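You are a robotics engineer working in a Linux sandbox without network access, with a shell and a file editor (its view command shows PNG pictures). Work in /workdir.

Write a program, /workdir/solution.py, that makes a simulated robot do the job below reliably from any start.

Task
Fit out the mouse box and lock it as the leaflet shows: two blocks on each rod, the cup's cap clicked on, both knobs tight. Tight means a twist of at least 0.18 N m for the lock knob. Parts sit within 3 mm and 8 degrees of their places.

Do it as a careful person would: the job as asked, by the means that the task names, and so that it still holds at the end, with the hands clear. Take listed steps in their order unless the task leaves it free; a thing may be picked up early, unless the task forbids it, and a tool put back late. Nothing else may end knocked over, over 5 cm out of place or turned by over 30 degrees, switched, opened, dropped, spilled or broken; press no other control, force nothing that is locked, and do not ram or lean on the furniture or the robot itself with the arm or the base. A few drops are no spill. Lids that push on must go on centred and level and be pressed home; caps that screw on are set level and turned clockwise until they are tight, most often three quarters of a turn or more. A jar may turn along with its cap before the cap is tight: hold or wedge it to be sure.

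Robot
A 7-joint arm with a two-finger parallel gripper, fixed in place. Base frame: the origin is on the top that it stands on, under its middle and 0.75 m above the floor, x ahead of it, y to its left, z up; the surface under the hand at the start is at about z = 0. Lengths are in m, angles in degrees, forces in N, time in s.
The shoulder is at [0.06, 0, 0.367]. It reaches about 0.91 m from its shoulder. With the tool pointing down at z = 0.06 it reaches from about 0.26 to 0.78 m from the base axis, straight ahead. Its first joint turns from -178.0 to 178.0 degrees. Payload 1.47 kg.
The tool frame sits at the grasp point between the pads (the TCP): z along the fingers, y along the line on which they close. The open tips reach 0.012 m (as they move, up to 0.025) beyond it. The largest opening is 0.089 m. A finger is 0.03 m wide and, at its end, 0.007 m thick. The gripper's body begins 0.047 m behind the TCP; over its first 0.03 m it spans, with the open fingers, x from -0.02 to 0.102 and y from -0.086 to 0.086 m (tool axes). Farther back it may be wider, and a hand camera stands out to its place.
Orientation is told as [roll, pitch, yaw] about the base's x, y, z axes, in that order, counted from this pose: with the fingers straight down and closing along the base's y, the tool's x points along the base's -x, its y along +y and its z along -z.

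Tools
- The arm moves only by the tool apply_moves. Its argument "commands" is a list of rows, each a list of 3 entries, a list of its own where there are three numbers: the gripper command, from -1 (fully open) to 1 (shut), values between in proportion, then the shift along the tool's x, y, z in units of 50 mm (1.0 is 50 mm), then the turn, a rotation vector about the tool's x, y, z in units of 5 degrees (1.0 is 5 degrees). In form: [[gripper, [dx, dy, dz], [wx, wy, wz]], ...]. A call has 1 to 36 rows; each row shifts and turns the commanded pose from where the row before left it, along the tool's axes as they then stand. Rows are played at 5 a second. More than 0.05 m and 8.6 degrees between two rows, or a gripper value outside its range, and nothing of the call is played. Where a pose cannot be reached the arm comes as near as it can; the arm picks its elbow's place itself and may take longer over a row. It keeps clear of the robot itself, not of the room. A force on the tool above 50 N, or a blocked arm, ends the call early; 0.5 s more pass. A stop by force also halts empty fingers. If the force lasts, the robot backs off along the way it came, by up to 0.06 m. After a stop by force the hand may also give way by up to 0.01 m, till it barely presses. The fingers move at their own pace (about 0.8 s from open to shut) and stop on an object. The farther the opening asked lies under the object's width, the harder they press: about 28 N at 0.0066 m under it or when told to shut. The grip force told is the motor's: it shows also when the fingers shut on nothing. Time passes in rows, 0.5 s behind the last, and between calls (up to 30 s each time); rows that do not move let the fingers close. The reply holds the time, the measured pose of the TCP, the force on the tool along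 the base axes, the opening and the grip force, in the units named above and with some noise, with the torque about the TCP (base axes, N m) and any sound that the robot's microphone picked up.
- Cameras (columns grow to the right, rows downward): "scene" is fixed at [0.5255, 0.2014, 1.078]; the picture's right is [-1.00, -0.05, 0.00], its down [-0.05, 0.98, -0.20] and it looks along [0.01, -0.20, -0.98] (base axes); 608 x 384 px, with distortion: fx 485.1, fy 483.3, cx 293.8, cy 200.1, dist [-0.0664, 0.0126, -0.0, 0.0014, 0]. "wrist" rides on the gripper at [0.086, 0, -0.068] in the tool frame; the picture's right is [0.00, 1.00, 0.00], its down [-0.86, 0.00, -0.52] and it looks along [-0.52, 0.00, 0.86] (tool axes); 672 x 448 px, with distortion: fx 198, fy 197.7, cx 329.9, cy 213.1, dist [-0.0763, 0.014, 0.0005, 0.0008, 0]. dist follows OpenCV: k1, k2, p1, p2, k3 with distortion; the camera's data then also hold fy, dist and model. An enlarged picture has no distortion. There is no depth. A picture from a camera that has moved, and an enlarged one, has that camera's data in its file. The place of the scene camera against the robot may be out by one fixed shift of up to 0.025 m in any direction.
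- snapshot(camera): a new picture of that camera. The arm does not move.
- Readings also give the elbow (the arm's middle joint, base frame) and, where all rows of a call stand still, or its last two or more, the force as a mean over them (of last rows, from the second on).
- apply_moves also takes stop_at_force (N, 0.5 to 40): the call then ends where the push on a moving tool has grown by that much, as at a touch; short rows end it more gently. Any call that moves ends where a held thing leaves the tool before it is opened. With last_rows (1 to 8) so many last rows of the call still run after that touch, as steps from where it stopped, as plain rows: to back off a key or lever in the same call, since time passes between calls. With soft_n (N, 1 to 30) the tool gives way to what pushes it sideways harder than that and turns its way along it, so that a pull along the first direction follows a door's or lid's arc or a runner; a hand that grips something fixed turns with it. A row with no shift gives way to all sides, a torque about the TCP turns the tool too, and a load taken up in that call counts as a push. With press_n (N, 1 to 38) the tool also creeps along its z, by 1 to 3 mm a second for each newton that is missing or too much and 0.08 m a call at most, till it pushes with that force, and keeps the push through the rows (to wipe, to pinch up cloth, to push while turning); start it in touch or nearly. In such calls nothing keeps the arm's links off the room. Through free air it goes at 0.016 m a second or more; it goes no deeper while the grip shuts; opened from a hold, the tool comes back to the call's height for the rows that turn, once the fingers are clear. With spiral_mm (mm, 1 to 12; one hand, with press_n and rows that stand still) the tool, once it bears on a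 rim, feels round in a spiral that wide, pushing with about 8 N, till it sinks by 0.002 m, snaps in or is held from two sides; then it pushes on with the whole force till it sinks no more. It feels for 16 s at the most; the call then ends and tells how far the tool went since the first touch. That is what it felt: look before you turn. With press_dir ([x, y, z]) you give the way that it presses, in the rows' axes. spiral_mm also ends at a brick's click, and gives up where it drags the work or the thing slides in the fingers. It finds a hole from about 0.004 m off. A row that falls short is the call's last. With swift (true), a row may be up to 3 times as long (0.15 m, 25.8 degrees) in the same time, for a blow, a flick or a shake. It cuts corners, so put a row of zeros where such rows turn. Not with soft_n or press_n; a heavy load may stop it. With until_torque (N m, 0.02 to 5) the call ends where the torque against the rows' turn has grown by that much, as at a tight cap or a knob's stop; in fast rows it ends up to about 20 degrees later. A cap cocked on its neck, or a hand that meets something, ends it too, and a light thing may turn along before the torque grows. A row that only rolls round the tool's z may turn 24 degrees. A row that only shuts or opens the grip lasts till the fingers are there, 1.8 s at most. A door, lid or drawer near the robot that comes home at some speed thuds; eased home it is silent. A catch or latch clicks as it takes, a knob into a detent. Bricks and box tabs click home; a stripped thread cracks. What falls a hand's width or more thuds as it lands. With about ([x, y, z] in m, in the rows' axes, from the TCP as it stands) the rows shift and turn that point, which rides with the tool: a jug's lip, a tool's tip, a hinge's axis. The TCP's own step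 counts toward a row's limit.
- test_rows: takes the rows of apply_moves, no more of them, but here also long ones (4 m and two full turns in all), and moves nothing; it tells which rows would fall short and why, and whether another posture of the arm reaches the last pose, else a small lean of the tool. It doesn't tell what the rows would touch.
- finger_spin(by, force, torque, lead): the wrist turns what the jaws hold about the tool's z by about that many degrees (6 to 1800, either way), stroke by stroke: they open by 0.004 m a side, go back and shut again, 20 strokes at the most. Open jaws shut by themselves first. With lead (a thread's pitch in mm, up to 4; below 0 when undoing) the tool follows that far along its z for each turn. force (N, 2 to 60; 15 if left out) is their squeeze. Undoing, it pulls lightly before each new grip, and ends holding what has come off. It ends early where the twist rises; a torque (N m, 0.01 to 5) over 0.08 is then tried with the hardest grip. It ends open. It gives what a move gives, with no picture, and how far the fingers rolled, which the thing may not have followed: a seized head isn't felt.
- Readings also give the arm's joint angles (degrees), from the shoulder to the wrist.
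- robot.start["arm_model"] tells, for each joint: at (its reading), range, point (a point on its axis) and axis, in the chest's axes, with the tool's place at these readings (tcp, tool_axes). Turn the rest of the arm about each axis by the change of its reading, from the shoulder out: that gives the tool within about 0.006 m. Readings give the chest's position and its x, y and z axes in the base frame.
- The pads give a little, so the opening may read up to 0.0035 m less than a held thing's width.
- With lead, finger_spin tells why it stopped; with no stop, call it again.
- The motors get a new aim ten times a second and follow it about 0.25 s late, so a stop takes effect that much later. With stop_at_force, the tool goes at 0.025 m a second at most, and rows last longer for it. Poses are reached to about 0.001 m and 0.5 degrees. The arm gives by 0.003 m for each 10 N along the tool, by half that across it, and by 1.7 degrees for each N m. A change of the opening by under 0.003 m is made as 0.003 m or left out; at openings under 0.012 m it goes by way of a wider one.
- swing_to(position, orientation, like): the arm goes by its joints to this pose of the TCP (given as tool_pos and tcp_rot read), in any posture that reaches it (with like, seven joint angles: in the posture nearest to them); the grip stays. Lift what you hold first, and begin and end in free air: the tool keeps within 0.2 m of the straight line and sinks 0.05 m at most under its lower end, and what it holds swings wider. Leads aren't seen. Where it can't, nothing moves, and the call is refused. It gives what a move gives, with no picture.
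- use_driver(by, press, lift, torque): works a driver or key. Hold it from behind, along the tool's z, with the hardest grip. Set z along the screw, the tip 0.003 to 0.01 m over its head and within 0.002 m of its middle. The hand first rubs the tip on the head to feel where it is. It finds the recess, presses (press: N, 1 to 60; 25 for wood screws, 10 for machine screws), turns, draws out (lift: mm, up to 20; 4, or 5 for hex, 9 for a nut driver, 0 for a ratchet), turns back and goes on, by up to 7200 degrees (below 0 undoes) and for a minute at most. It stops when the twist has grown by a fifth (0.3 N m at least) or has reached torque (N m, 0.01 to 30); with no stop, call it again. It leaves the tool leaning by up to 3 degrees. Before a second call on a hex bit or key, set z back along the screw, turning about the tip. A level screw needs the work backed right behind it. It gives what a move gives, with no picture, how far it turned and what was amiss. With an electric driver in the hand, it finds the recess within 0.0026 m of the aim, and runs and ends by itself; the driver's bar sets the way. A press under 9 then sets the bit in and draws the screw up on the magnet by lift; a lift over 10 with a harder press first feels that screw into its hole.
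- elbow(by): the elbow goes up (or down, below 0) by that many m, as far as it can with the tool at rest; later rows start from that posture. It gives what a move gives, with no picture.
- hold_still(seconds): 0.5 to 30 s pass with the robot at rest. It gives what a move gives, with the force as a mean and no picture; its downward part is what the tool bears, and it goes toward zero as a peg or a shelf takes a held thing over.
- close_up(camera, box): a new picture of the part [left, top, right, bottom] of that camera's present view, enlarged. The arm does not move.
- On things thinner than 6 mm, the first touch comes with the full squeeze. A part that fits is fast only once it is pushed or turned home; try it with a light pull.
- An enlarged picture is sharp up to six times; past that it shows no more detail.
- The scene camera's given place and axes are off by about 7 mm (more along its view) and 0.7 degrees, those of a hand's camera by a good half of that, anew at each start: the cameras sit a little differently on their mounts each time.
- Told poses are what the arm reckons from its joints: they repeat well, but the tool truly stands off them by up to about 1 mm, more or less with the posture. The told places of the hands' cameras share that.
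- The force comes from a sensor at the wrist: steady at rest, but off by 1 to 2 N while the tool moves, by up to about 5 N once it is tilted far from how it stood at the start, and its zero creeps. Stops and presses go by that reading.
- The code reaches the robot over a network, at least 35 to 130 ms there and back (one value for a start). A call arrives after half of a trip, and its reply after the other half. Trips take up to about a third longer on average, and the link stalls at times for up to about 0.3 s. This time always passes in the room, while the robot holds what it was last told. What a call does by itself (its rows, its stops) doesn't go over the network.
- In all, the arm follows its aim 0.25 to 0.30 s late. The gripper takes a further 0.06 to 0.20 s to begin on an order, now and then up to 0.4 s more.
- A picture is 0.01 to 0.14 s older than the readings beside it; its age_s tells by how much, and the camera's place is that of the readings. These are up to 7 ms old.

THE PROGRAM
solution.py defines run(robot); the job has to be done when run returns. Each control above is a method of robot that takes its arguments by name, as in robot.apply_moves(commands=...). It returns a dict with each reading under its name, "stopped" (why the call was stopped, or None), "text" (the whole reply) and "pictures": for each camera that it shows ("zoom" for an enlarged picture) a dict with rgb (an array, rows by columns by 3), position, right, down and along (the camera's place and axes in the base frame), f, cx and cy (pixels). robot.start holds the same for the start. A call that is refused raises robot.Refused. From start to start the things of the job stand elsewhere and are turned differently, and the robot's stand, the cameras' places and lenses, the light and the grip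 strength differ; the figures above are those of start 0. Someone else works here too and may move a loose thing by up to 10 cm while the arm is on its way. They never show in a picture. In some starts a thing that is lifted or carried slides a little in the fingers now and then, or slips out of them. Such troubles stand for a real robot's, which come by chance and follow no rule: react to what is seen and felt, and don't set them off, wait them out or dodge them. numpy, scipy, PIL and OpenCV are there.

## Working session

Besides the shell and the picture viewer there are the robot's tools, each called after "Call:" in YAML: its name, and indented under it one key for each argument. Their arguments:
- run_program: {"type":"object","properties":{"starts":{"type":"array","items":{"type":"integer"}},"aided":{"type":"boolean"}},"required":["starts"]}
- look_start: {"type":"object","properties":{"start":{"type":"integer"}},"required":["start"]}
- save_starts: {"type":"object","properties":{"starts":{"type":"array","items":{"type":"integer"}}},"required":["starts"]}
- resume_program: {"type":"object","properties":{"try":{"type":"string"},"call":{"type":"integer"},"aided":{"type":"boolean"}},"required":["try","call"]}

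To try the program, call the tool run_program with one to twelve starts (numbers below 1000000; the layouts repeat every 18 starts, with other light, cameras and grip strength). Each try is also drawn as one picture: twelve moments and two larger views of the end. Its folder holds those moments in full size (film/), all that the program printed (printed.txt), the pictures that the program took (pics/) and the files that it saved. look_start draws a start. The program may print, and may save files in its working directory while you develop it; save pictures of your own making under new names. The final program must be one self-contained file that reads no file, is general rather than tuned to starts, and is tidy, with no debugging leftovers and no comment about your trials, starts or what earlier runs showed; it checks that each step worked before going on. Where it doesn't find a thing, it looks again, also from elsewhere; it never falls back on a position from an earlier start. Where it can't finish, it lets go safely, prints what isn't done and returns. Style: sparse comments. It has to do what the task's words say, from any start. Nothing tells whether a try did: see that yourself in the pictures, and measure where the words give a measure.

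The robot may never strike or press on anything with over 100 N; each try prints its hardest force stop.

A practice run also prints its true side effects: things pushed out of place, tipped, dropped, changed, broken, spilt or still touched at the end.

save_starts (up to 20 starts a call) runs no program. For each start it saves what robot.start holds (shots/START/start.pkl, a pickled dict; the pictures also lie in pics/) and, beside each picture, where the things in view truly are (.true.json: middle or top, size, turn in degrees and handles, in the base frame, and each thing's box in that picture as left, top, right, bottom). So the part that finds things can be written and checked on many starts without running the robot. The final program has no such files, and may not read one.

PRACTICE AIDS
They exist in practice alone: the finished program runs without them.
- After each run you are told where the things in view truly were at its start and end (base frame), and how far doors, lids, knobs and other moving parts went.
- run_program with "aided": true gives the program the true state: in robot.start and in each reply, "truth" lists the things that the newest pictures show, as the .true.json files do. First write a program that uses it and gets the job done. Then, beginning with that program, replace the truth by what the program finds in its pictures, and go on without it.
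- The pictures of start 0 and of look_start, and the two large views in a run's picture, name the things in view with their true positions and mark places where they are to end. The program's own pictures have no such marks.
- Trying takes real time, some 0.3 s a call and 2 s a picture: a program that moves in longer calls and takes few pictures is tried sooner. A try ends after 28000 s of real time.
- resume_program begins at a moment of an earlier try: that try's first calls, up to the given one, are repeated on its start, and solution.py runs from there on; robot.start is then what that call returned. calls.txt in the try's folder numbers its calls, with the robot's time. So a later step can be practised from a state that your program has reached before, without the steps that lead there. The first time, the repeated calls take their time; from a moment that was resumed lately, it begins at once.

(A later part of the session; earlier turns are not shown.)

Call:
resume_program:
  try: "023_start47"
  call: 83
  aided: true

```text
start 47: the program ran to its end; ended at 244 s after 111 calls; force stops 0; side effects: none; picture: runs/026_start47/film.png
truly, at the start (base frame, m): baffle middle [0.433, 0.454, 0.03], turned -135.0 degrees; bait rod middle [0.417, 0.12, 0.029], turned -135.0 degrees; bait block middle [0.311, 0.296, 0.013], turned 129.0 degrees; bait block middle [0.257, 0.263, 0.013], turned 134.0 degrees; baffle middle [0.345, 0.366, 0.03], turned -135.0 degrees; bait rod middle [0.378, 0.081, 0.029], turned -135.0 degrees; bait block middle [0.289, 0.226, 0.013], turned 77.0 degrees; bait block middle [0.316, 0.145, 0.013], turned -50.0 degrees; lure cup middle [0.353, 0.436, 0.018], turned 119.0 degrees; box lid middle [0.65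, 0.509, 0.017], turned -45.0 degrees; lock knob middle [0.316, 0.076, 0.014], turned -47.0 degrees; lock knob middle [0.21, 0.083, 0.012], turned 159.0 degrees; vented cap middle [0.223, 0.201, 0.01], turned -56.0 degrees; mouse box kit board middle [0.463, 0.336, 0.01], turned -135.0 degrees; mouse box middle [0.495, 0.304, 0.051], turned -135.0 degrees
truly, at the end (base frame, m): baffle middle [0.469, 0.338, 0.033], turned -135.0 degrees; bait rod middle [0.417, 0.12, 0.029], turned -135.0 degrees; bait block middle [0.311, 0.296, 0.013], turned 129.0 degrees; bait block middle [0.257, 0.263, 0.013], turned 134.0 degrees; baffle middle [0.345, 0.366, 0.03], turned -135.0 degrees; bait rod middle [0.378, 0.081, 0.029], turned -135.0 degrees; bait block middle [0.289, 0.226, 0.013], turned 77.0 degrees; bait block middle [0.316, 0.145, 0.013], turned -50.0 degrees; lure cup middle [0.353, 0.436, 0.018], turned 119.0 degrees; box lid middle [0.65, 0.509, 0.017], turned -45.0 degrees; lock knob middle [0.316, 0.076, 0.014], turned -47.0 degrees; lock knob middle [0.21, 0.083, 0.012], turned 159.0 degrees; vented cap middle [0.223, 0.201, 0.01], turned -56.0 degrees; mouse box middle [0.495, 0.304, 0.051], turned -135.0 degrees; mouse box kit board middle [0.463, 0.336, 0.01], turned -135.0 degrees; leaflet middle [0.491, -0.032, 0.133], turned -135.0 degrees
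truly, parts that move: blue cold water paddle turns from 0 (shut) to 20 (open) degrees: -0 at the start, -0 to -0 on the way, -0 at the end; red hot water paddle turns from 0 (shut) to 20 (open) degrees: -0 at the start, -0 to -0 on the way, -0 at the end; spray bottle trigger turns from 0 (shut) to 20 (open) degrees: -0 at the start, -0 to -0 on the way, -0 at the end
4 3 0 0 0 cmd -20.0 got [-18.   0.   1.] [-1.1, -0.2, 5.3] [ 1.4 -0.3  3.7]
12 3 0 0 0 cmd -20.0 got [-16.   0.   0.] [-2.5, -2.6, 14.0] [ 3.7 -0.  11.6]
1.5 3 0 0 0 cmd 20.0 got [18. -0.  0.] [-0.1, -0.3, 2.3] [-0.8 -0.2  2.8]
4 12 0 0 0 cmd -20.0 got [-11.   0.   0.] [-0.8, 0.0, 4.8] [1.8 0.3 4.3]
4 3 90 0 0 cmd 20.0 got [21. -0.  0.] [-0.3, -0.3, 4.4] [-1.3 -0.2  5.1]
12 3 90 0 0 cmd -20.0 got [-13.   0.   0.] [-3.2, -2.6, 13.4] [ 4.  -0.2 11.9]
4 3 0 20 0 cmd -20.0 got [-18.   1.   0.] [-1.7, -0.5, 4.8] [1.8 0.9 3.4]
4 3 0 -20 0 cmd 20.0 got [19. -1.  0.] [0.9, -1.2, 5.0] [-1.1 -1.6  4.7]
4 3 90 0 12 cmd -20.0 got [-18.   1.   0.] [-0.4, 0.2, 4.1] [1.6 0.4 3.2]
4 3 90 0 -12 cmd 20.0 got [20. -1.  0.] [0.4, -0.7, 4.7] [-1.6 -0.7  5.2]
4 1 90 0 0 cmd -20.0 got [-19.   1.   0.] [-1.0, -1.1, 5.0] [ 1.6 -0.4  4.1]
```

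```bash
cd /workdir && wc -l dev/src/* && cat dev/build.sh && cat dev/src/10_geometry* dev/src/20_models*
```

```text
   148 dev/src/10_geometry.py
   308 dev/src/20_models.py
   354 dev/src/30_vision.py
   192 dev/src/35_search.py
   174 dev/src/40_arm.py
   181 dev/src/50_plan.py
   700 dev/src/60_job.py
  2057 total
#!/bin/bash
cd /workdir; cat dev/src/*.py > dev/lib.py
if [ "$1" = final ]; then cp dev/lib.py solution.py; else cat dev/lib.py dev/trace.py $(for f in "$@"; do echo dev/$f.py; done) > solution.py; fi
python -c "import ast;ast.parse(open('solution.py').read())"
"""Fits out the mouse box and locks it.

Poses are 4x4 matrices in the bench frame: its origin lies on the table under the box, x runs along
the box toward the lid, y toward the baffles' holders. Lengths are in m, angles in degrees.
"""
import contextlib
import functools
import itertools
from dataclasses import dataclass, replace

import cv2
import numpy as np
from scipy.optimize import least_squares
from scipy.spatial.transform import Rotation

MM = 0.001
EX, EY, UP = np.eye(3)
TOOL_DOWN = np.diag([-1.0, 1.0, -1.0])


class Trouble(Exception):
    """A step did not work; another look and another try may mend it."""


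class Lost(Trouble):
    """A part has to be looked for. axis is the way that its top last pointed, if that counts."""

    def __init__(self, message, kind, near, axis=(0, 0, 0)):
        super().__init__(message)
        self.kind, self.near, self.axis = kind, near, axis


class Missing(Trouble):
    """A part was looked for everywhere in vain."""


# ---------------------------------------------------------------- geometry

def turn(vector):
    return Rotation.from_rotvec(vector, degrees=True).as_matrix()


def turn_vector(R):
    return Rotation.from_matrix(R).as_rotvec(degrees=True)


def unit(v):
    return v / (np.linalg.norm(v, axis=-1, keepdims=True) + 1e-12)


def dot(a, b):
    return (a * b).sum(-1)


def across(v, direction):
    """The part of v that is square to a unit direction."""
    return v - dot(v, direction)[..., None] * direction


def angle(a, b):
    return np.degrees(np.arccos(np.clip(dot(unit(a), unit(b)), -1, 1)))


def apart(a, b):
    """The distance between points as seen from above."""
    return np.linalg.norm(np.subtract(a, b)[..., :2], axis=-1)


def swing(a, b):
    """The least rotation that takes direction a to direction b."""
    return turn(unit(np.cross(a, b)) * angle(a, b))


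def rigid(R=np.eye(3), at=(0, 0, 0)):
    T = np.eye(4)
    T[:3, :3], T[:3, 3] = R, at
    return T


def inverse(T):
    return rigid(T[:3, :3].T, -T[:3, :3].T @ T[:3, 3])


def apply(T, points):
    return np.asarray(points) @ T[:3, :3].T + T[:3, 3]


def carried(points, poses):
    """Some points at each of many poses."""
    return points @ poses[:, :3, :3].transpose(0, 2, 1) + poses[:, None, :3, 3]


def moved(T, shift=(0, 0, 0), R=np.eye(3)):
    """T shifted, and turned about its own origin, along the outer frame's axes."""
    return rigid(R @ T[:3, :3], T[:3, 3] + shift)


def line(start, goal, step, degrees=7):
    """Poses from start (left out) to goal in even steps."""
    shift, by = goal[:3, 3] - start[:3, 3], turn_vector(goal[:3, :3] @ start[:3, :3].T)
    count = max(1, int(np.ceil(max(np.linalg.norm(shift) / step, np.linalg.norm(by) / degrees))))
    return [moved(start, shift * t, turn(by * t)) for t in np.arange(1, count + 1) / count]


def grid(*axes):
    return np.stack(np.meshgrid(*axes, indexing='ij'), -1).reshape(-1, len(axes))


def span(low, high, step):
    return np.linspace(low, high, int(np.ceil((high - low) / step - 1e-6)) + 1)


def slab(x0, x1, y0, y1, z, step=0.7 * MM):
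    return grid(span(x0, x1, step), span(y0, y1, step), [z])


def disc(x, y, z, radius, step=0.7 * MM):
    points = slab(-radius, radius, -radius, radius, z, step)
    return points[np.hypot(points[:, 0], points[:, 1]) <= radius] + [x, y, 0]


def skin(low, high, step):
    """Points on the six faces of a cuboid."""
    axes = [span(a, b, step) for a, b in zip(low, high)]
    return np.vstack([grid(*[a[[0, -1]] if j == i else a for j, a in enumerate(axes)]) for i in range(3)])


def wires(low, high, step):
    """Points on the twelve edges of a cuboid."""
    axes = [span(a, b, step) for a, b in zip(low, high)]
    return np.vstack([grid(*[a if j == i else a[[0, -1]] for j, a in enumerate(axes)]) for i in range(3)])


def circle(x, y, z, radius, count=48):
    """An edge: rows of point, tangent and the direction from which it can be seen."""
    a = np.arange(count) * 2 * np.pi / count
    c, s, zero = np.cos(a), np.sin(a), np.zeros(count)
    return np.c_[x + radius * c, y + radius * s, z + zero, -s, c, zero, zero, zero, zero + np.sign(z)]


def rectangle(x0, x1, y0, y1, z, step):
    corners = np.array([[x0, y0, z], [x1, y0, z], [x1, y1, z], [x0, y1, z]])
    rows = []
    for a, b in zip(corners, np.roll(corners, -1, 0)):
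        count = max(2, round(np.linalg.norm(b - a) / step))
        rows += [[*(a + (b - a) * (i + 0.5) / count), *unit(b - a), 0, 0, np.sign(z)] for i in range(count)]
    return np.array(rows)


# ---------------------------------------------------------------- the kit

BOARD, BOARD_TOP = (-0.35, 0.35, -0.125, 0.215), 0.005
FLOOR, RIM = 0.031, 0.081
SLOT_X, SLOT_Y = 0.0648, 0.012
SOCKET_X, SOCKET_Y, SOCKET_TOP = 0.065, -0.030, 0.043
RING_Y, RING_TOP = -0.035, 0.039
STUD_X, STUD_TOP = 0.120, 0.097
LABEL = (-0.075, 0.075, 0.021, 0.0635)
HANDLE = (-0.035, -0.0065, 0.002), (0.035, 0.0065, 0.022)


@dataclass
class Pinch:
    """Two opposite faces to grip. In its frame the fingers close along y, on a patch of x and z."""
    frame: np.ndarray
    width: float
    patch: tuple
    bite: float
    pitches: range
    lowest: float = -1.0


@dataclass(eq=False)
class Kind:
    """A model: convex pieces for the silhouette, marks for other edges, and a sketch and coloured core for searching."""
    name: str
    size: np.ndarray
    cloud: np.ndarray
    pieces: tuple = ()
    marks: np.ndarray = None
    sketch: np.ndarray = None
    core: np.ndarray = None
    colour: str = None
    pinches: tuple = ()
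    round: bool = False
    either_way_up: bool = False
    sure: float = 0.5  # the share of its edges that must match
    rests: tuple = (0, 90)  # the tilts at which it rests on level ground

    def hull(self):
        return np.vstack(self.pieces)

    def symmetries(self):
        spins = range(0, 360, 10 if self.round else 180 if self.either_way_up else 360)
        flips = (0, 180) if self.either_way_up else (0,)
        return np.array([turn(spin * UP) @ turn(flip * EY) for flip in flips for spin in spins])


@dataclass(eq=False)
class Body:
    kind: Kind
    pose: np.ndarray

    @property
    def at(self):
        return self.pose[:3, 3]

    @property
    def axis(self):
        flipped = self.kind.either_way_up and self.pose[2, 2] < 0
        return self.pose[:3, 2] * (-1 if flipped else 1)

    @property
    def top(self):
        return self.at + self.axis * self.kind.size[2] / 2

    @property
    def tilt(self):
        return angle(self.axis, UP)

    @property
    def cloud(self):
        return apply(self.pose, self.kind.cloud)

    @property
    def hull(self):
        return apply(self.pose, self.kind.hull)


def alike(a, b, distance, degrees):
    """Whether two bodies of one kind lie the same way."""
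    turns = a.pose[:3, :3].T @ b.pose[:3, :3] @ a.kind.symmetries
    misses = angle(turns[..., 2], UP) if a.kind.round else np.linalg.norm(turn_vector(turns), axis=1)
    return np.linalg.norm(a.at - b.at) < distance and misses.min() < degrees


def round_kind(name, profiles, rings, bite=0, either_way_up=False, **more):
    """profiles: radius and height (mm) of the corners of each convex piece; rings: those of the circles on its faces."""
    profiles, rings = [np.array(profile) * MM for profile in profiles], np.array(rings) * MM
    if either_way_up:
        profiles, rings = [np.vstack([profile, profile * [1, -1]]) for profile in profiles], np.vstack([rings, rings * [1, -1]])
    (r, h), cloud = abs(np.vstack(profiles)).max(0), []
    for radius, heights in ((profile[:, 0].max(), profile[:, 1]) for profile in profiles):
        cloud += [circle(0, 0, z, radius, int(radius * 9000))[:, :3] for z in span(heights.min(), heights.max(), 0.7 * MM)]
        cloud += [disc(0, 0, z, radius) for z in (heights.min(), heights.max())]
    pieces = tuple(np.vstack([circle(0, 0, z, radius)[:, :3] for radius, z in profile]) for profile in profiles)
    marks = np.vstack([circle(0, 0, z, radius, max(28, 12 + int(2 * radius / MM))) for radius, z in rings])
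    wall = profiles[0][profiles[0][:, 0] == r, 1]
    step = (3 * np.pi * r + 2 * np.ptp(wall)) / 36
    near, far = (circle(0, 0, z, r, int(2 * np.pi * r / step))[:, :6] for z in (wall.max(), wall.min()))
    sides = grid([-r, r], [0], span(wall.min(), wall.max(), step), [0], [0], [1])
    sketch = np.pad(np.vstack([near, far[far[:, 1] > 0], sides]), ((0, 0), (0, 1)), constant_values=1)
    core = np.vstack([np.eye(3), -np.eye(3)]) * [r, r, h] * 0.7
    if h > 3 * r:  # a slender thing's sides must not run on past its ends
        beyond = h + np.array([4, 8, 12]) * MM
        sketch = np.vstack([sketch, grid([-r, r], [0], np.r_[beyond, -beyond], [0], [0], [1], [-1.5])])
        core = np.outer(np.linspace(-0.85, 0.85, 7), h * UP)
    face = 0.7 * profiles[-1][:, 0].max()
    pitches = range(-90, 91, 10) if either_way_up else range(-180, 180, 10)
    pinches = (Pinch(np.eye(3), 2 * r, (0, wall.min(), wall.max()), bite * MM, pitches),
               *(Pinch(turn(s * EX), 2 * h, (face, -face, face), r, range(1)) for s in (90, -90)))
    return Kind(name, 2 * np.array([r, r, h]), np.vstack(cloud), pieces, marks, sketch, core, pinches=pinches,
                round=True, either_way_up=either_way_up, **more)


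def baffle_kind():
    half = np.array([42, 2, 24.5]) * MM
    x, y, z = half
    hull = np.vstack([grid(*zip(-h, h)) for h in half - np.array([(0, 0, 2.5), (2.5, 1.3, 0)]) * MM])
    sketch = rectangle(-x, x, -z, z, 1, 7 * MM)[:, [0, 6, 1, 3, 5, 4, 8]]
    core = grid(np.linspace(-0.9 * x, 0.9 * x, 5), [0], [-0.85 * z, 0, 0.85 * z])
    pitches = range(-90, 91, 10)
    pinches = (Pinch(np.eye(3), 2 * y, (x, -z, z), 0.018, pitches), Pinch(turn(90 * UP), 2 * x, (y, -z, z), 0.018, pitches),
               Pinch(turn(90 * EX), 2 * z, (x, -y, y), 0.004, range(-30, 31, 10)))
    return Kind('baffle', 2 * half, skin(-half, half, 0.7 * MM), (hull,), np.zeros((0, 9)), sketch, core, 'orange', pinches,
                either_way_up=True)


def lid_kind():
    half = np.array([132, 72, 2]) * MM
    (x, y, z), (hx, hy, top) = half, HANDLE[1]
    cloud = np.vstack([skin(-half, half, 0.7 * MM), skin(*HANDLE, 0.7 * MM)])
    marks = np.vstack([rectangle(*LABEL, z + 0.6 * MM, 5 * MM)] + [circle(s * STUD_X, 0, z, 3.8 * MM, 16) for s in (1, -1)])
    sketch = np.vstack([rectangle(-x, x, -y, y, z, 0.025), rectangle(*LABEL, z, 0.02)])[:, [0, 1, 2, 3, 4, 5, 8]]
    core = grid(np.linspace(-0.07, 0.07, 8), [0.025, 0.061], [z])
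    pinches = tuple(Pinch(turn(heading * UP), 2 * long, (short, z, top), 0.012, range(-50, 51, 5), z + 3 * MM)
                    for heading, long, short in ((90, hx, hy), (270, hx, hy), (0, hy, hx), (180, hy, hx)))
    return Kind('lid', 2 * half, cloud, (grid(*zip(-half, half)),), marks, sketch, core, 'yellow', pinches, sure=0.72, rests=(0,))


def box_kind():
    clouds = [slab(-0.135, 0.135, -0.075, 0.075, 0.028), slab(-0.11, 0.11, -0.07, 0.07, FLOOR)]
    marks = [rectangle(-0.1097, 0.1097, -0.0698, 0.0698, RIM, 4 * MM), rectangle(-0.1072, 0.1072, -0.0673, 0.0673, RIM, 6 * MM),
             circle(0, RING_Y, RING_TOP, 0.0201, 40)]
    clouds += [circle(0, RING_Y, RING_TOP, r * MM, 200)[:, :3] for r in (18.3, 19, 19.8)]
    for s in (1, -1):
        blocks = [(0.1075, 0.11, -0.07, 0.07), (0, 0.11, 0.0675, 0.07), (0, 0.11, -0.07, -0.0675), (0.11, 0.13, -0.01, 0.01),
                  (0.019, 0.0285, 0.007, 0.0176), (0.101, 0.108, 0.007, 0.0176)]
        clouds += [slab(*block, RIM) * [s, 1, 1] for block in blocks]
        clouds += [disc(s * SOCKET_X, SOCKET_Y, SOCKET_TOP, 0.008)]
        marks += [circle(s * SOCKET_X, SOCKET_Y, SOCKET_TOP, r, 24) for r in (0.008, 0.0049)]
        marks += [circle(s * STUD_X, 0, STUD_TOP, 0.002, 12), rectangle(s * 0.019, s * 0.022, 0.007, 0.0176, 0.0805, 2 * MM)]
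    return Kind('box', np.array([0.27, 0.15, STUD_TOP]), np.vstack(clouds), marks=np.vstack(marks))


BOX, BAFFLE, LID = box_kind(), baffle_kind(), lid_kind()
ROD = round_kind('rod', [[(2, 24), (3, 23)]], [(2, 24)], 17, True, sure=0.42)
BLOCK = round_kind('block', [[(13.5, 8), (14.07, 7.5)]], [(14.05, 7.8), (3.75, 6.7)], 12, True, colour='teal')
CUP = round_kind('cup', [[(16.8, 13), (17.1, 12.4), (17.1, -12.2), (16.6, -13)]], [(17.05, 12.9), (14.4, 12.7), (16.4, -13)], 14,
                 rests=(0, 90, 180))
CAP = round_kind('cap', [[(19.2, 5), (19.95, 4.2), (19.95, -4.6), (19.5, -5)]], [(18.9, 5), (17.4, -4.6)], 7,
                 colour='red', rests=(0, 90, 180))
KNOB = round_kind('knob', [[(13.55, 8.5), (14, 8), (14, -3), (13.55, -3.5)], [(8, -3.5), (8, -8.5)]],
                  [(14, 8.5), (3.25, 8.5), (7.8, -8.5), (3.25, -7.5)], 10, colour='yellow', rests=(0, 90, 180))
STUD = round_kind('stud', [[(2, 8), (3, 7), (3, -8)]], [(2, 8)])
ROD_HOLDER = round_kind('rod holder', [[(8, 7.5), (8.5, 7), (8.5, -7.5)]], [(8.3, 7.3), (4.6, 7.5)])
ROD_HOLDER.sketch = np.vstack([ROD_HOLDER.sketch, ROD.sketch[ROD.sketch[:, 2] > -8 * MM] + np.eye(7)[2] * 16.5 * MM])
BAFFLE_HOLDER = Kind('baffle holder', np.array([0.06, 0.017, 0.014]), slab(-0.03, 0.03, -0.0085, 0.0085, 0.007),
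                     (grid([-0.03, 0.03], [-0.0085, 0.0085], [-0.007, 0.007]),))
LOOKALIKES = {CUP: rigid(turn(180 * EX)), CAP: rigid(turn(180 * EX)), KNOB: rigid(turn(180 * EX), 0.005 * UP),
              LID: rigid(turn(180 * UP), sum(LABEL[2:]) * EY)}
HOLDERS = {ROD: ROD_HOLDER, BAFFLE: BAFFLE_HOLDER}


@dataclass(eq=False)
class Seat:
    """A place for a part. It goes in over the last `entry` m, onto `guide`, and may stand `proud` till it is driven home."""
    kind: Kind
    pose: np.ndarray
    entry: float = 0.0
    guide: Kind = None
    proud: float = 0.0
    headings: tuple = (0,)  # the turns about the vertical that will do as well

    @property
    def at(self):
        return self.pose[:3, 3]

    def holds(self, body):
        near = apart(body.at, self.at) <= 3 * MM and -3 * MM < body.at[2] - self.at[2] < self.proud + 3 * MM
        return body.kind is self.kind and near and alike(self, body, np.inf, 7)


def leaflet():
    """The seats in the box's frame, in the order of the leaflet's steps."""
    def seat(kind, x, y, foot, *more):
        return Seat(kind, rigid(at=(x, y, foot + kind.size[2] / 2)), *more)

    sides = (1, -1)
    return [*(seat(BAFFLE, s * SLOT_X, SLOT_Y, FLOOR, RIM - FLOOR) for s in sides),
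            *(seat(ROD, s * SOCKET_X, SOCKET_Y, FLOOR, SOCKET_TOP - FLOOR) for s in sides),
            *(seat(BLOCK, s * SOCKET_X, SOCKET_Y, foot, FLOOR + ROD.size[2] - foot, ROD)
              for foot in (SOCKET_TOP, SOCKET_TOP + BLOCK.size[2]) for s in sides),
            seat(CUP, 0, RING_Y, FLOOR, RING_TOP - FLOOR), seat(CAP, 0, RING_Y, 0.0505, 0.007, CUP, 0.003),
            seat(LID, 0, 0, RIM, STUD_TOP - RIM),
            *(seat(KNOB, s * STUD_X, 0, RIM + LID.size[2], 0.012, STUD, 0.006) for s in sides)]


class Relief:
    """A height map of the bench and what stands on it."""
    LOW, SHAPE = np.array([-0.7, -0.45]), (1250, 900)

    def __init__(self, heights):
        self.heights = heights
        self.widened = {0: heights}

    @classmethod
    def level(cls, height):
        return cls(np.full(cls.SHAPE, height, np.float32))

    @classmethod
    def bare(cls, base):
        """Table and board, the robot's stand, and a bank for all that stands behind the board."""
        x, y = (np.float32(cells * MM + low) for cells, low in zip(np.ogrid[:cls.SHAPE[0], :cls.SHAPE[1]], cls.LOW))
        sx, sy = (a * x + b * y + c for a, b, _, c in inverse(base)[:2])
        heights = BOARD_TOP * ((x > BOARD[0]) & (x < BOARD[1]) & (y > BOARD[2]) & (y < BOARD[3]))
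        heights = np.maximum(heights, np.clip((BOARD[2] - 0.01 - y) * 2.4, 0, 0.28))
        heights = np.maximum(heights, 0.1 * ((abs(sx) < 0.14) & (sy > -0.13) & (sy < 0.215)))
        return cls(heights.astype(np.float32))

    def cells(self, points):
        i = ((points[..., 0] - self.LOW[0]) / MM + 0.5).astype(int).clip(0, self.SHAPE[0] - 1)
        j = ((points[..., 1] - self.LOW[1]) / MM + 0.5).astype(int).clip(0, self.SHAPE[1] - 1)
        return i * self.SHAPE[1] + j

    def plus(self, clouds):
        heights = self.heights.copy()
        for points in clouds:
            np.maximum.at(heights.ravel(), self.cells(points), points[:, 2].astype(np.float32))
        return Relief(heights)

    def under(self, points, margin=0):
        """The greatest height within so many mm of each point."""
        if margin not in self.widened:
            self.widened[margin] = cv2.dilate(self.heights, np.ones((2 * margin + 1,) * 2, np.uint8))
        return self.widened[margin].ravel()[self.cells(points)]

    def shortfall(self, points, margin=0):
        """How far a set of points has to rise to be clear."""
        return (self.under(points, margin) - points[..., 2]).max(-1)

    def hides(self, points, eye):
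        rays = points[:, None] + unit(eye - points)[:, None] * np.arange(0.004, 0.12, 0.0015)[:, None]
        return self.shortfall(rays) > 1.2 * MM


# ---------------------------------------------------------------- the hand

FULL_GAP = 0.0889
FINGER = np.array([  # half width, inner and outer face from the pad, start and end behind the tip
    [16, 0, 7, 0, 38], [9, 0, 12.5, 8, 40], [15, 3, 17, 38, 65], [12, 17, 24, 44, 65], [12, 24, 31, 51, 70],
    [7, 31, 51, 56, 85]]) * MM
PALM = np.array([[(-28, -51, -90), (28, 51, -47)], [(-54, -48, -135), (38, 48, -78)], [(-48, -48, -300), (48, 48, -135)]]) * MM
CAMERA_HOUSING = np.array([(61, -18, -108), (112, 18, -58)]) * MM


def tip_reach(gap):
    """How far the fingertips stand beyond the tool frame; they swing on 55 mm links."""
    return np.sqrt(0.055 ** 2 - (gap / 2 - 0.009) ** 2) - 0.030


def hand_cuboids(gap):
    tip, cuboids = tip_reach(gap), []
    for (x, y0, y1, h0, h1), side in itertools.product(FINGER, (1, -1)):
        y0, y1 = sorted([side * (gap / 2 + y0), side * (gap / 2 + y1)])
        cuboids.append([(-x, y0, tip - h1), (x, y1, tip - h0)])
    return np.concatenate([cuboids, PALM])


@functools.cache
def hand_points(gap):
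    """Points on the hand's surface in the tool frame, from the fingertips back."""
    cuboids = [*hand_cuboids(gap), CAMERA_HOUSING]
    steps = [3.6] * 2 + [5] * (2 * len(FINGER) - 2) + [11, 18, 30, 12]
    points = np.vstack([skin(*cuboid, step * MM) for cuboid, step in zip(cuboids, steps)]
                       + [wires(*cuboid, 4.5 * MM) for cuboid in (*PALM[:2], CAMERA_HOUSING)])
    points = points[np.argsort(-points[:, 2], kind='stable')]
    # the corners of the fingertips are rounded
    centre = np.array([0.012, 0, tip_reach(gap) - 0.004])
    beyond = (abs(points) * [1, 0, 0] + points * [0, 0, 1] - centre)
    corner = (beyond[:, 0] > 0) & (beyond[:, 2] > 0)
    excess = beyond[corner] - unit(beyond[corner]) * np.minimum(np.linalg.norm(beyond[corner], axis=1), 0.004)[:, None]
    points[corner] -= excess * np.c_[np.sign(points[corner, 0]), np.ones((corner.sum(), 2))]
    return points


def hand_hides(points, eye, gap):
    """Which points the hand hides from the eye; all in the tool frame."""
    cuboids = hand_cuboids(gap)[:-1]
    ray = points - eye + 1e-9
    t = (cuboids[:, :, None] - eye) / ray
    enter, leave = t.min(1).max(-1), t.max(1).min(-1)
    return ((enter < leave) & (enter < 0.98) & (leave > 0)).any(0)
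```

```bash
cd /workdir && cat dev/src/60_job* | head -420
```

```text
# ---------------------------------------------------------------- the job

TILES = np.array([(x, y, 0.01) for i, x in enumerate((0.29, 0.1, -0.1, -0.29)) for y in (-0.03, 0.14)[::(-1) ** i]])
SIGHT = turn(-16 * EY) @ UP  # the line of sight, in the tool frame, that the open fingers leave most room around
HOVER = 0.022
DEAREST = 28  # the highest cost of a carry
FOUND = 0.5  # the least quality of a part that is found again
SNUG, TIGHT = 0.23, 0.33  # N m: the twist that has to be felt on a knob, and that of the last nip
UPRIGHT, SIDEWAYS, UPSIDE_DOWN = (3, 0, 0), (11, 90, 90), (16, 180, 180)  # a detour's cost, the tilt when let go and when at rest
LAYINGS = {BAFFLE: [SIDEWAYS], ROD: [SIDEWAYS], BLOCK: [UPRIGHT, (4.5, 35, 0), SIDEWAYS], LID: [UPRIGHT],
           **{kind: [UPRIGHT, (4.5, tipped, 0), SIDEWAYS, UPSIDE_DOWN] for kind, tipped in ((CUP, 28), (CAP, 50), (KNOB, 15))}}


@dataclass
class Plan:
    cost: float
    part: Body
    grip: Grip
    seat: Seat
    start: Approach
    goal: Approach

    @property
    def pick(self):
        return self.start.stand(self.grip)


def overlaps(body, others):
    def meets(other):
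        distance, widths = apart(body.at, other.at), min(body.kind.size[:2]) + min(other.kind.size[:2])
        beside = distance < 0.3 * widths + 0.003 and abs(body.at[2] - other.at[2]) < 0.01
        return beside or body.kind is other.kind and distance < body.kind.size[0] / 2

    return any(map(meets, others))


def near_board(at):
    return abs(at[0]) < BOARD[1] + 0.06 and BOARD[2] - 0.025 < at[1] < BOARD[3] + 0.05


def resting_in(body, kind):
    """A body of another kind on the same foot: a holder's part, or a part's holder."""
    foot = body.at - body.axis * body.kind.size[2] / 2
    return Body(kind, rigid(swing(body.axis, UP) @ body.pose[:3, :3], foot + kind.size[2] / 2 * UP))


class Job:
    def __init__(self, robot):
        self.robot, self.arm = robot, Arm(robot)
        self.box, self.bare = Body(BOX, np.eye(4)), None
        self.parts, self.fixtures = [], []
        self.held, self.in_hand, self.width = None, None, 0.0
        self.driven, self.surveyed, self.checked, self.just_found = set(), False, False, None

    # ---- what is known

    def seats(self):
        return [replace(seat, pose=self.box.pose @ seat.pose) for seat in leaflet()]

    def sitter(self, seat):
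        return next((part for part in self.parts if part is not self.held and seat.holds(part)), None)

    def loose(self, kind):
        seats = self.seats()
        return [part for part in self.parts if part.kind is kind and not any(seat.holds(part) for seat in seats)]

    def on_box(self, body):
        x, y, z = apply(inverse(self.box.pose), body.at)
        return abs(x) < 0.13 and abs(y) < 0.07 and z > 0.028

    def anchor(self, body):
        """What a body moves with: the box, or the bench."""
        return self.box if self.on_box(body) else Body(BOX, np.eye(4))

    def relief(self, *without):
        bodies = [self.box, *self.fixtures, *self.parts]
        return self.bare.plus([body.cloud for body in bodies if body not in without and body is not self.held])

    def holders(self, kind):
        """Seats in the empty holders for a kind of part."""
        others = [part for part in self.parts if part is not self.held]
        return [Seat(kind, resting_in(body, kind).pose, body.kind.size[2], body.kind) for body in self.fixtures
                if body.kind is HOLDERS.get(kind) and all(apart(part.at, body.at) > 0.015 for part in others)]

    def free_spot(self, relief):
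        """The roomiest place on the board where the hand can also lean aside, and the direction to that side."""
        spots = slab(*(BOARD + np.array([1, -1, 1, -1]) * 0.035), BOARD_TOP, 0.015)
        bare = (relief.heights < BOARD_TOP + MM).astype(np.uint8)
        room = cv2.distanceTransform(bare, cv2.DIST_L2, 5).ravel()[relief.cells(spots)] * MM
        aside, leaning = unit(np.cross(UP, spots - self.arm.base[:3, 3])), np.full(len(spots), 8.0)
        for side in (aside, -aside):
            x, z = unit(side + UP), unit(side - UP)
            tools = np.array([*map(rigid, np.stack([x, np.cross(z, x), z], -1), spots + 0.01 * UP - 0.025 * z)])
            costs = self.arm.strain(tools[:, :3, 3], tools[:, :3, :3]) + crowding(tools, hand_points(0.05)[::5], relief)
            leaning = np.minimum(leaning, costs)
        best = np.argmax(room.clip(0, 0.08) - 0.008 * leaning - 0.02 * apart(spots, self.box.at))
        return spots[best], aside[best]

    # ---- moving and looking

    def route(self, goal, start=None, in_hand=None):
        """The way to a pose: high with an empty hand, low and slow with a load."""
        start = self.arm.tool if start is None else start
        if in_hand is None:
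            points = np.vstack([hand_points(gap)[::5] for gap in (FULL_GAP, 0.045, 0)])
            return self.arm.route(start, goal, self.relief(), points, 0.025, 0.06, 0.04)
        cloud = in_hand.cloud
        points = np.vstack([hand_points(0.04)[::4], in_hand.hull, cloud[::len(cloud) // 400]])
        return self.arm.route(start, goal, self.relief(), points, 0.016, 0.025, 0.02)

    def go(self, goal):
        for last in (self.held, True):
            stopped = self.arm.follow(self.route(goal, in_hand=self.in_hand))
            self.check_hold()
            error = inverse(goal) @ self.arm.tool
            there = not stopped and np.linalg.norm(error[:3, 3]) < 0.005 and np.linalg.norm(turn_vector(error[:3, :3])) < 3
            if there and (last or not self.arm.flipped):
                return self.arm.raise_elbow()
            if last:
                raise Trouble(f'the arm fell short: {stopped}')
            self.arm.unwind()

    def view(self, point, distance, half, direction=-UP):
        """Takes the empty hand to where the camera sees a point from about a direction, and looks."""
        arm, relief = self.arm, self.relief()
        if arm.flipped:
            arm.unwind()
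        angles = grid(span(-40, 40, 8), span(-24, 24, 8), range(0, 360, 15))
        R = Rotation.from_euler('yxz', angles, degrees=True).as_matrix() @ TOOL_DOWN
        at = point - R @ (distance * SIGHT + arm.camera[:3, 3])
        costs = (angle(R @ SIGHT, direction) / 10) ** 2 + (angle(R[..., 2], -UP) / 40) ** 2 + (angles[:, 1] / 20) ** 2
        costs += arm.strain(at, R)
        arm.opening = FULL_GAP
        for _ in range(8):
            i = costs.argmin()
            goal = rigid(R[i], at[i])
            goal = moved(goal, max(0, relief.shortfall(apply(goal, hand_points(FULL_GAP)), 10) + 0.012) * UP)
            if arm.reaches(self.route(goal)):
                self.go(goal)
                return arm.look(point, half)
            costs[(R * R[i]).sum((1, 2)) > 2.8] = np.inf
        raise Trouble('no viewpoint is in reach')

    def stand_over(self, point, gap, without):
        """The best upright pose with the fingertips at a point."""
        tools = np.array([rigid(turn(yaw * UP) @ TOOL_DOWN, point + tip_reach(gap) * UP) for yaw in range(0, 360, 10)])
        costs = crowding(tools, hand_points(gap), self.relief(*without)).clip(0, 5)
        return tools[np.argmin(costs + self.arm.strain(tools[:, :3, 3], tools[:, :3, :3]))]

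    # ---- finding things

    def find_box(self):
        arm, level = self.arm, Relief.level(0)
        arm.base, self.parts, self.fixtures = np.eye(4), [], []
        arm.shift(max(0.0, 0.36 - arm.tool[2, 3]) * UP, 0.04)
        height, width = self.robot.start['pictures']['scene']['rgb'].shape[:2]
        guess = spot_box(View(self.robot.close_up(camera='scene', box=[0, 0, width, height])['pictures']['zoom'], arm.base))
        targets = ([] if guess is None else [guess[:3, 3]]) + [turn(bearing * UP) @ EX * 0.55 for bearing in (0, 35, -35, 70, -70)]
        for target in targets:
            arm.base = np.eye(4)
            at = unit(target) * np.clip(apart(target, 0) - 0.09, 0.35, 0.6) + 0.35 * UP
            arm.follow(arm.route(arm.tool, rigid(arm.rolled(at, -UP, 0), at), level, hand_points(FULL_GAP)[::20], 0, 0.32, 0.04))
            arm.raise_elbow()
            rough = spot_box(arm.look())
            if rough is not None and self.survey_box(rough):
                return
        raise Missing('the box was not found')

    def survey_box(self, rough):
        """Looks at the box from all round, which also calibrates the camera, and lays the bench frame under it."""
        arm, views = self.arm, []
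        arm.base, arm.mount[:], self.box.pose = inverse(rough), np.eye(4), np.eye(4)
        self.bare = Relief.bare(arm.base)
        for roll, lean in ((0, 0), (90, 0), (90, 30), (0, 30), (-90, 30), (-90, 0)):
            at = (0.175 if lean else 0.16) * UP
            self.go(rigid(arm.rolled(at, -UP, roll) @ turn(lean * EY), at))
            views.append(arm.look(0.07 * UP, 0.095 if roll else 0.13))
        if calibrate(self.box, views, self.bare, arm.mount) < 0.6:
            return False
        bench = rigid(turn(turn_vector(self.box.pose[:3, :3]) * UP), self.box.at)
        arm.base, self.box.pose = inverse(bench) @ arm.base, inverse(bench) @ self.box.pose
        self.bare = Relief.bare(arm.base)
        self.fixtures = [Body(STUD, self.box.pose @ rigid(at=(s * STUD_X, 0, STUD_TOP - STUD.size[2] / 2))) for s in (1, -1)]
        return True

    def track_box(self, view):
        """Measures the box in a view, which cancels the arm's own error there; what is on the box moves with it."""
        level = rigid(turn(turn_vector(self.box.pose[:3, :3]) * UP), self.box.at * [1, 1, 0])
        box, relief = Body(BOX, level), self.relief()
        quality = fit(box, [view], relief, (1.5, 1.5, 0.7), (0.1, 0.1, 0.3), (2, 1, 0.6))
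        if quality < 0.55:
            box.pose = level
            slide_to_edges(box, [view], relief, (12, 12, 0), 1.5, (-3, 0, 3))
            quality = fit(box, [view], relief, (1.5, 1.5, 0.7), (0.1, 0.1, 1), (2, 1, 0.6))
        if quality < 0.55:
            box.pose = level
            quality = home_in(box, [self.arm.look(held=self.held)], self.bare, (110, 110, 0), range(-30, 31, 3))
        if quality >= 0.55:
            change = box.pose @ inverse(self.box.pose)
            for body in [body for body in self.parts + self.fixtures if self.on_box(body) and body is not self.held] + [self.box]:
                body.pose = change @ body.pose

    def survey(self):
        """Finds the parts that stand on the board, and the holders."""
        views = [self.view(centre, 0.3, 0.14) for centre in TILES]
        for kind, count in ((LID, 1), (BAFFLE, 2), (BLOCK, 4), (CAP, 1), (KNOB, 2), (CUP, 1), (ROD_HOLDER, 2)):
            leads, doubts, relief = [], [], self.relief()

            def free(at):
                alone = relief.under(at, int(0.4 * min(kind.size[:2]) / MM) + 5 * (not kind.colour)) < BOARD_TOP + MM
                return alone & (bool(kind.colour) | (relief.under(at) > 0))

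            for centre, view in zip(TILES, views):
                search = Search(kind, [view], relief, self.parts + self.fixtures, centre, 0.15)
                R, at = search.flat()
                found = search.best(R[free(at)], at[free(at)], True, count + 1)
                leads += [(quality + search.merit(body), quality, body)
                          for quality, body in found if quality > 0.3 and free(body.at)]
            for _, quality, body in sorted(leads, key=lambda lead: -lead[0]):
                if count and len(doubts) < 6 and not overlaps(body, self.parts + self.fixtures + doubts):
                    plain = kind.colour and kind is not BAFFLE and quality > kind.sure + 0.1
                    if plain or self.verify(body) and not overlaps(body, self.parts + self.fixtures):
                        self.note(resting_in(body, ROD) if kind is ROD_HOLDER else body)
                        count -= 1
                    else:
                        doubts.append(body)
        self.surveyed = True

    def verify(self, body):
        """Takes a close, slanting look at something that seemed to be there."""
        half = body.kind.size.max() / 2 + 0.03
        view = self.view(body.top, max(0.18, 2 * half), half, self.sight_lines(body)[0])
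        if body.kind is ROD_HOLDER:
            return self.refit(body, view, 3) > 0.4 and self.refit(resting_in(body, ROD), view, 0) > 0.5
        return self.refit(body, view, 15 if body.kind is BAFFLE else 3) > body.kind.sure

    def slant(self, point, heading, lean):
        """A line of sight that leans from the vertical; at heading 0 it runs toward the robot."""
        toward_base = np.degrees(np.arctan2(*(self.arm.base[1::-1, 3] - point[1::-1])))
        return turn((toward_base + heading) * UP) @ turn(-lean * EY) @ -UP

    def sight_lines(self, body):
        """Two good directions to see a standing body from."""
        if body.kind is not BAFFLE:
            return self.slant(body.at, 0, 15), self.slant(body.at, 120, 15)
        normal = body.pose[:3, 1] * np.sign(body.pose[:3, 1] @ (self.box.at + 0.1 * EY - body.at))
        return -UP - 0.45 * normal, 0.45 * normal - UP

    def note(self, part):
        """Keeps a part in mind, and the holder that it must be standing in."""
        self.parts.append(part)
        standing = part.kind in HOLDERS and part.tilt < 8 and part.at[2] < 0.035
        if standing and all(apart(part.at, body.at) > 0.015 for body in self.fixtures):
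            self.fixtures.append(resting_in(part, HOLDERS[part.kind]))

    def ground(self, point):
        """Where a small part would lie under a point."""
        return np.r_[point[:2], min(self.relief().under(point, 5), FLOOR) + 0.01]

    def inspect(self, lost, point, radius, top, headings):
        """Looks for a part near a point from three more sides; returns the best match's quality and body."""
        kind, views = lost.kind, [top]
        half = radius + kind.size.max() / 2
        for heading in headings:
            with contextlib.suppress(Trouble):
                views.append(self.view(point, max(0.19, 2 * half), half, self.slant(point, heading, 24)))
        if len(views) < 3:
            return 0, None
        seats = [seat for seat in self.seats() + self.holders(kind)
                 if seat.kind is kind and apart(seat.at, point) < half and not self.sitter(seat)]
        found = Search(kind, views, self.relief(), self.parts + self.fixtures, point, radius).anyhow(seats)
        return max(found, key=lambda lead: lead[0] + 0.06 * lead[1].axis @ lost.axis, default=(0, None))

    def make_out(self, lost, point, radius, top):
        """The part if it is near a point, else None. A doubtful match gets a closer look from other sides."""
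        quality, body = self.inspect(lost, point, radius, top, (-60, 180, 60))
        if abs(quality - FOUND) < 0.11:
            second, other = self.inspect(lost, body.at, 0.025, top, (120, 0, -120))
            if second > FOUND + 0.11:
                return other
            quality = (quality + second) / 2 if other and apart(other.at, body.at) < 0.01 else 0
        return body if quality > FOUND else None

    def hunt(self, lost):
        """Looks for a part that is not where it was: close by first, then in the box and all over the board."""
        places = [(apply(self.box.pose, side * 0.055 * EX), 0.09, 0.085) for side in (1, -1)] + [(tile, 0.14, 0) for tile in TILES]
        places.sort(key=lambda place: apart(place[0], lost.near))
        tried = []
        for centre, radius, closely in [(lost.near, 0.14, 0.06), *places]:
            centre = self.ground(centre)
            try:
                top = self.view(centre, np.clip(2.1 * radius, 0.2, 0.36), radius + 0.01)
            except Trouble:
                continue
            found = Search(lost.kind, [top], self.relief(), self.parts + self.fixtures, centre, radius).anyhow()
            leads = [(body.at, 0.045) for quality, body in found[:3] if quality > 0.3 and near_board(body.at)]
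            for point, reach in leads + [(centre, closely)] * bool(closely):
                if point is centre or all(apart(point, other) > 0.02 for other in tried):
                    tried.append(point)
                    self.just_found = self.make_out(lost, self.ground(point) if point[2] < 0.06 else point, reach, top)
                    if self.just_found:
                        self.note(self.just_found)
                        return
        raise Missing(f'the {lost.kind.name} was not found')

    def refit(self, part, view, reach):
        """Corrects a resting part's pose from a view; returns how well it matches."""
        relief = self.relief(part)
        slide_to_edges(part, [view], relief, (reach, reach, 0), 1.2, (-3, 0, 3) if not part.kind.round else (0,))
        sway = {ROD: 1.0, BAFFLE: 0.2}.get(part.kind, 0.1)
        return fit(part, [view], relief, *(((3, 3, 0.5), (sway, sway, 2)) if part.tilt < 3 else ((1, 1, 0.3), 1)))

    # ---- planning a carry

    def plan(self, part, seat):
        """The cheapest carry to the seat, or else to a place where the part can be gripped anew."""
        relief, (grips, ways) = self.relief(part), grips_of(part.kind)
        start = Approach(self.arm, part.kind, part.pose, relief, ways)
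        best = Plan(DEAREST, part, None, None, start, None)
        for detour, stop in [(0, seat), *self.stops(part, relief)]:
            if detour < best.cost:
                goal = Approach(self.arm, part.kind, stop.pose, relief, ways, stop.headings)
                cost, grip = best_grip(grips, start, goal, best.cost - detour)
                if grip:
                    best = Plan(cost + detour, part, grip, stop, start, goal)
        return best

    def stops(self, part, relief):
        """Other ways for a part to rest off the box, each with the cost of the detour. Set down tipped, it falls upright."""
        kind, (spot, aside) = part.kind, self.free_spot(relief)
        stops = [(3, holder) for holder in self.holders(kind) if apart(holder.at, part.at) > 0.02 or part.tilt > 10]
        for detour, tilt, settled in LAYINGS[kind]:
            R = swing(EY, aside) @ turn(tilt * EX)
            alike = abs(settled - part.tilt) < 20 and (tilt != 90 or abs(part.axis @ aside) > 0.9)
            if part is self.held or apart(spot, part.at) > 0.05 or not alike:
                headings = (-15, 0, 15, 165, 180, 195) if tilt == 90 else (0,) if kind.round and not tilt else range(0, 360, 15)
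                stops.append((detour, Seat(kind, rigid(R, spot - (kind.hull @ R[2]).min() * UP), headings=headings)))
        return stops

    def reachable(self, plan):
        """Has the arm test a plan, and changes the plan till it passes."""
        grips, ways = grips_of(plan.part.kind)
        for _ in range(8):
            if plan.grip is None:
                break
            pick, place = plan.pick.tool, plan.goal.stand(plan.grip).tool
            there = self.route(pick)
            if self.arm.reaches(there + self.route(place, pick, Body(plan.part.kind, inverse(plan.grip.hand)))):
                return plan
            if self.arm.reaches(there):
                plan.goal.rule_out(place, ways)
            else:
                plan.start.rule_out(pick, ways)
            plan.grip = best_grip(grips, plan.start, plan.goal, DEAREST)[1]
        if plan.part is self.just_found:
            self.drag(plan.part)
        self.lose(plan.part, 'could not be gripped where it lay')

    def drag(self, part):
        """Slides a part that is hemmed in to a better place, under the closed fingertips."""
        arm = self.arm
        for tool, change in plan_drags(arm, part, self.relief(part))[:12]:
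            above = moved(tool, 0.06 * UP)
            if arm.reaches(self.route(above) + [tool] + line(tool, change @ tool, 0.02)):
                arm.opening = 0
                self.go(above)
                arm.settle(moved(tool, 0.012 * UP))
                arm.shift(-0.024 * UP, 0.002, stop_at_force=3)
                arm.bear_down(line(arm.tool, change @ arm.tool, 0.003, 4), 4, stop_at_force=12)
                arm.shift(0.07 * UP)
                part.pose = change @ part.pose
                return

    # ---- handling

    def check_hold(self):
        if self.held and (self.arm.gap < self.width - 0.0036 or 'left the tool' in (self.arm.reading['stopped'] or '')):
            part, self.held, self.in_hand = self.held, None, None
            self.parts.remove(part)
            raise Lost(f'the {part.kind.name} slipped out', part.kind, self.arm.tool[:3, 3])

    def lose(self, part, why):
        self.parts.remove(part)
        raise Lost(f'the {part.kind.name} {why}', part.kind, part.at, part.axis * (not part.kind.either_way_up))

    def fetch(self, part, seat):
        """Picks a part up; returns the plan that its grip was chosen for."""
        arm, kind = self.arm, part.kind
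        plan = self.reachable(self.plan(part, seat))
        for _ in range(0 if part is self.just_found else 3):
            pick, before = plan.pick, part.pose
            arm.opening = max(pick.opening, 0.04)
            self.go(moved(pick.tool, (0.09 if kind is LID else 0.05) * UP))
            if self.refit(part, arm.look(part.at, kind.size.max() / 2 + 0.02), 7) < (kind.sure if part.tilt < 3 else FOUND):
                self.lose(part, 'is not where it was')
            plan = self.reachable(self.plan(part, seat))
            if np.linalg.norm(part.at - before[:3, 3]) < 0.008 and angle(plan.pick.tool[:3, 2], pick.tool[:3, 2]) < 20:
                break
        pick, width = plan.pick, plan.grip.width
        above = moved(pick.tool, 0.02 * way_out(pick.tool))
        arm.opening = pick.opening
        hover = moved(above, 0.025 * UP)
        if part is self.just_found or np.linalg.norm(turn_vector(hover[:3, :3].T @ arm.tool[:3, :3])) > 12:
            self.go(hover)
        self.just_found = None
        arm.settle(hover)
        arm.follow(line(hover, above, 0.005) + line(above, pick.tool, 0.003), stop_at_force=8)
        short = arm.tool[2, 3] - pick.tool[2, 3]
        if short < 0.003:
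            if arm.reading['stopped']:
                arm.shift(0.0012 * UP)
            arm.grip(0)
            self.held, self.width = part, width
            self.in_hand = Body(kind, inverse(arm.tool) @ part.pose)
            if -0.0036 < arm.gap - width < 0.002 and self.look_in_hand(arm.look(part.at, kind.size.max() / 2 + 0.02, part), False):
                arm.shift(0.016 * (part.axis if kind in (ROD, BAFFLE) and part.tilt < 35 else UP), 0.005)
                self.check_hold()
                return plan
            self.held, self.in_hand = None, None
```

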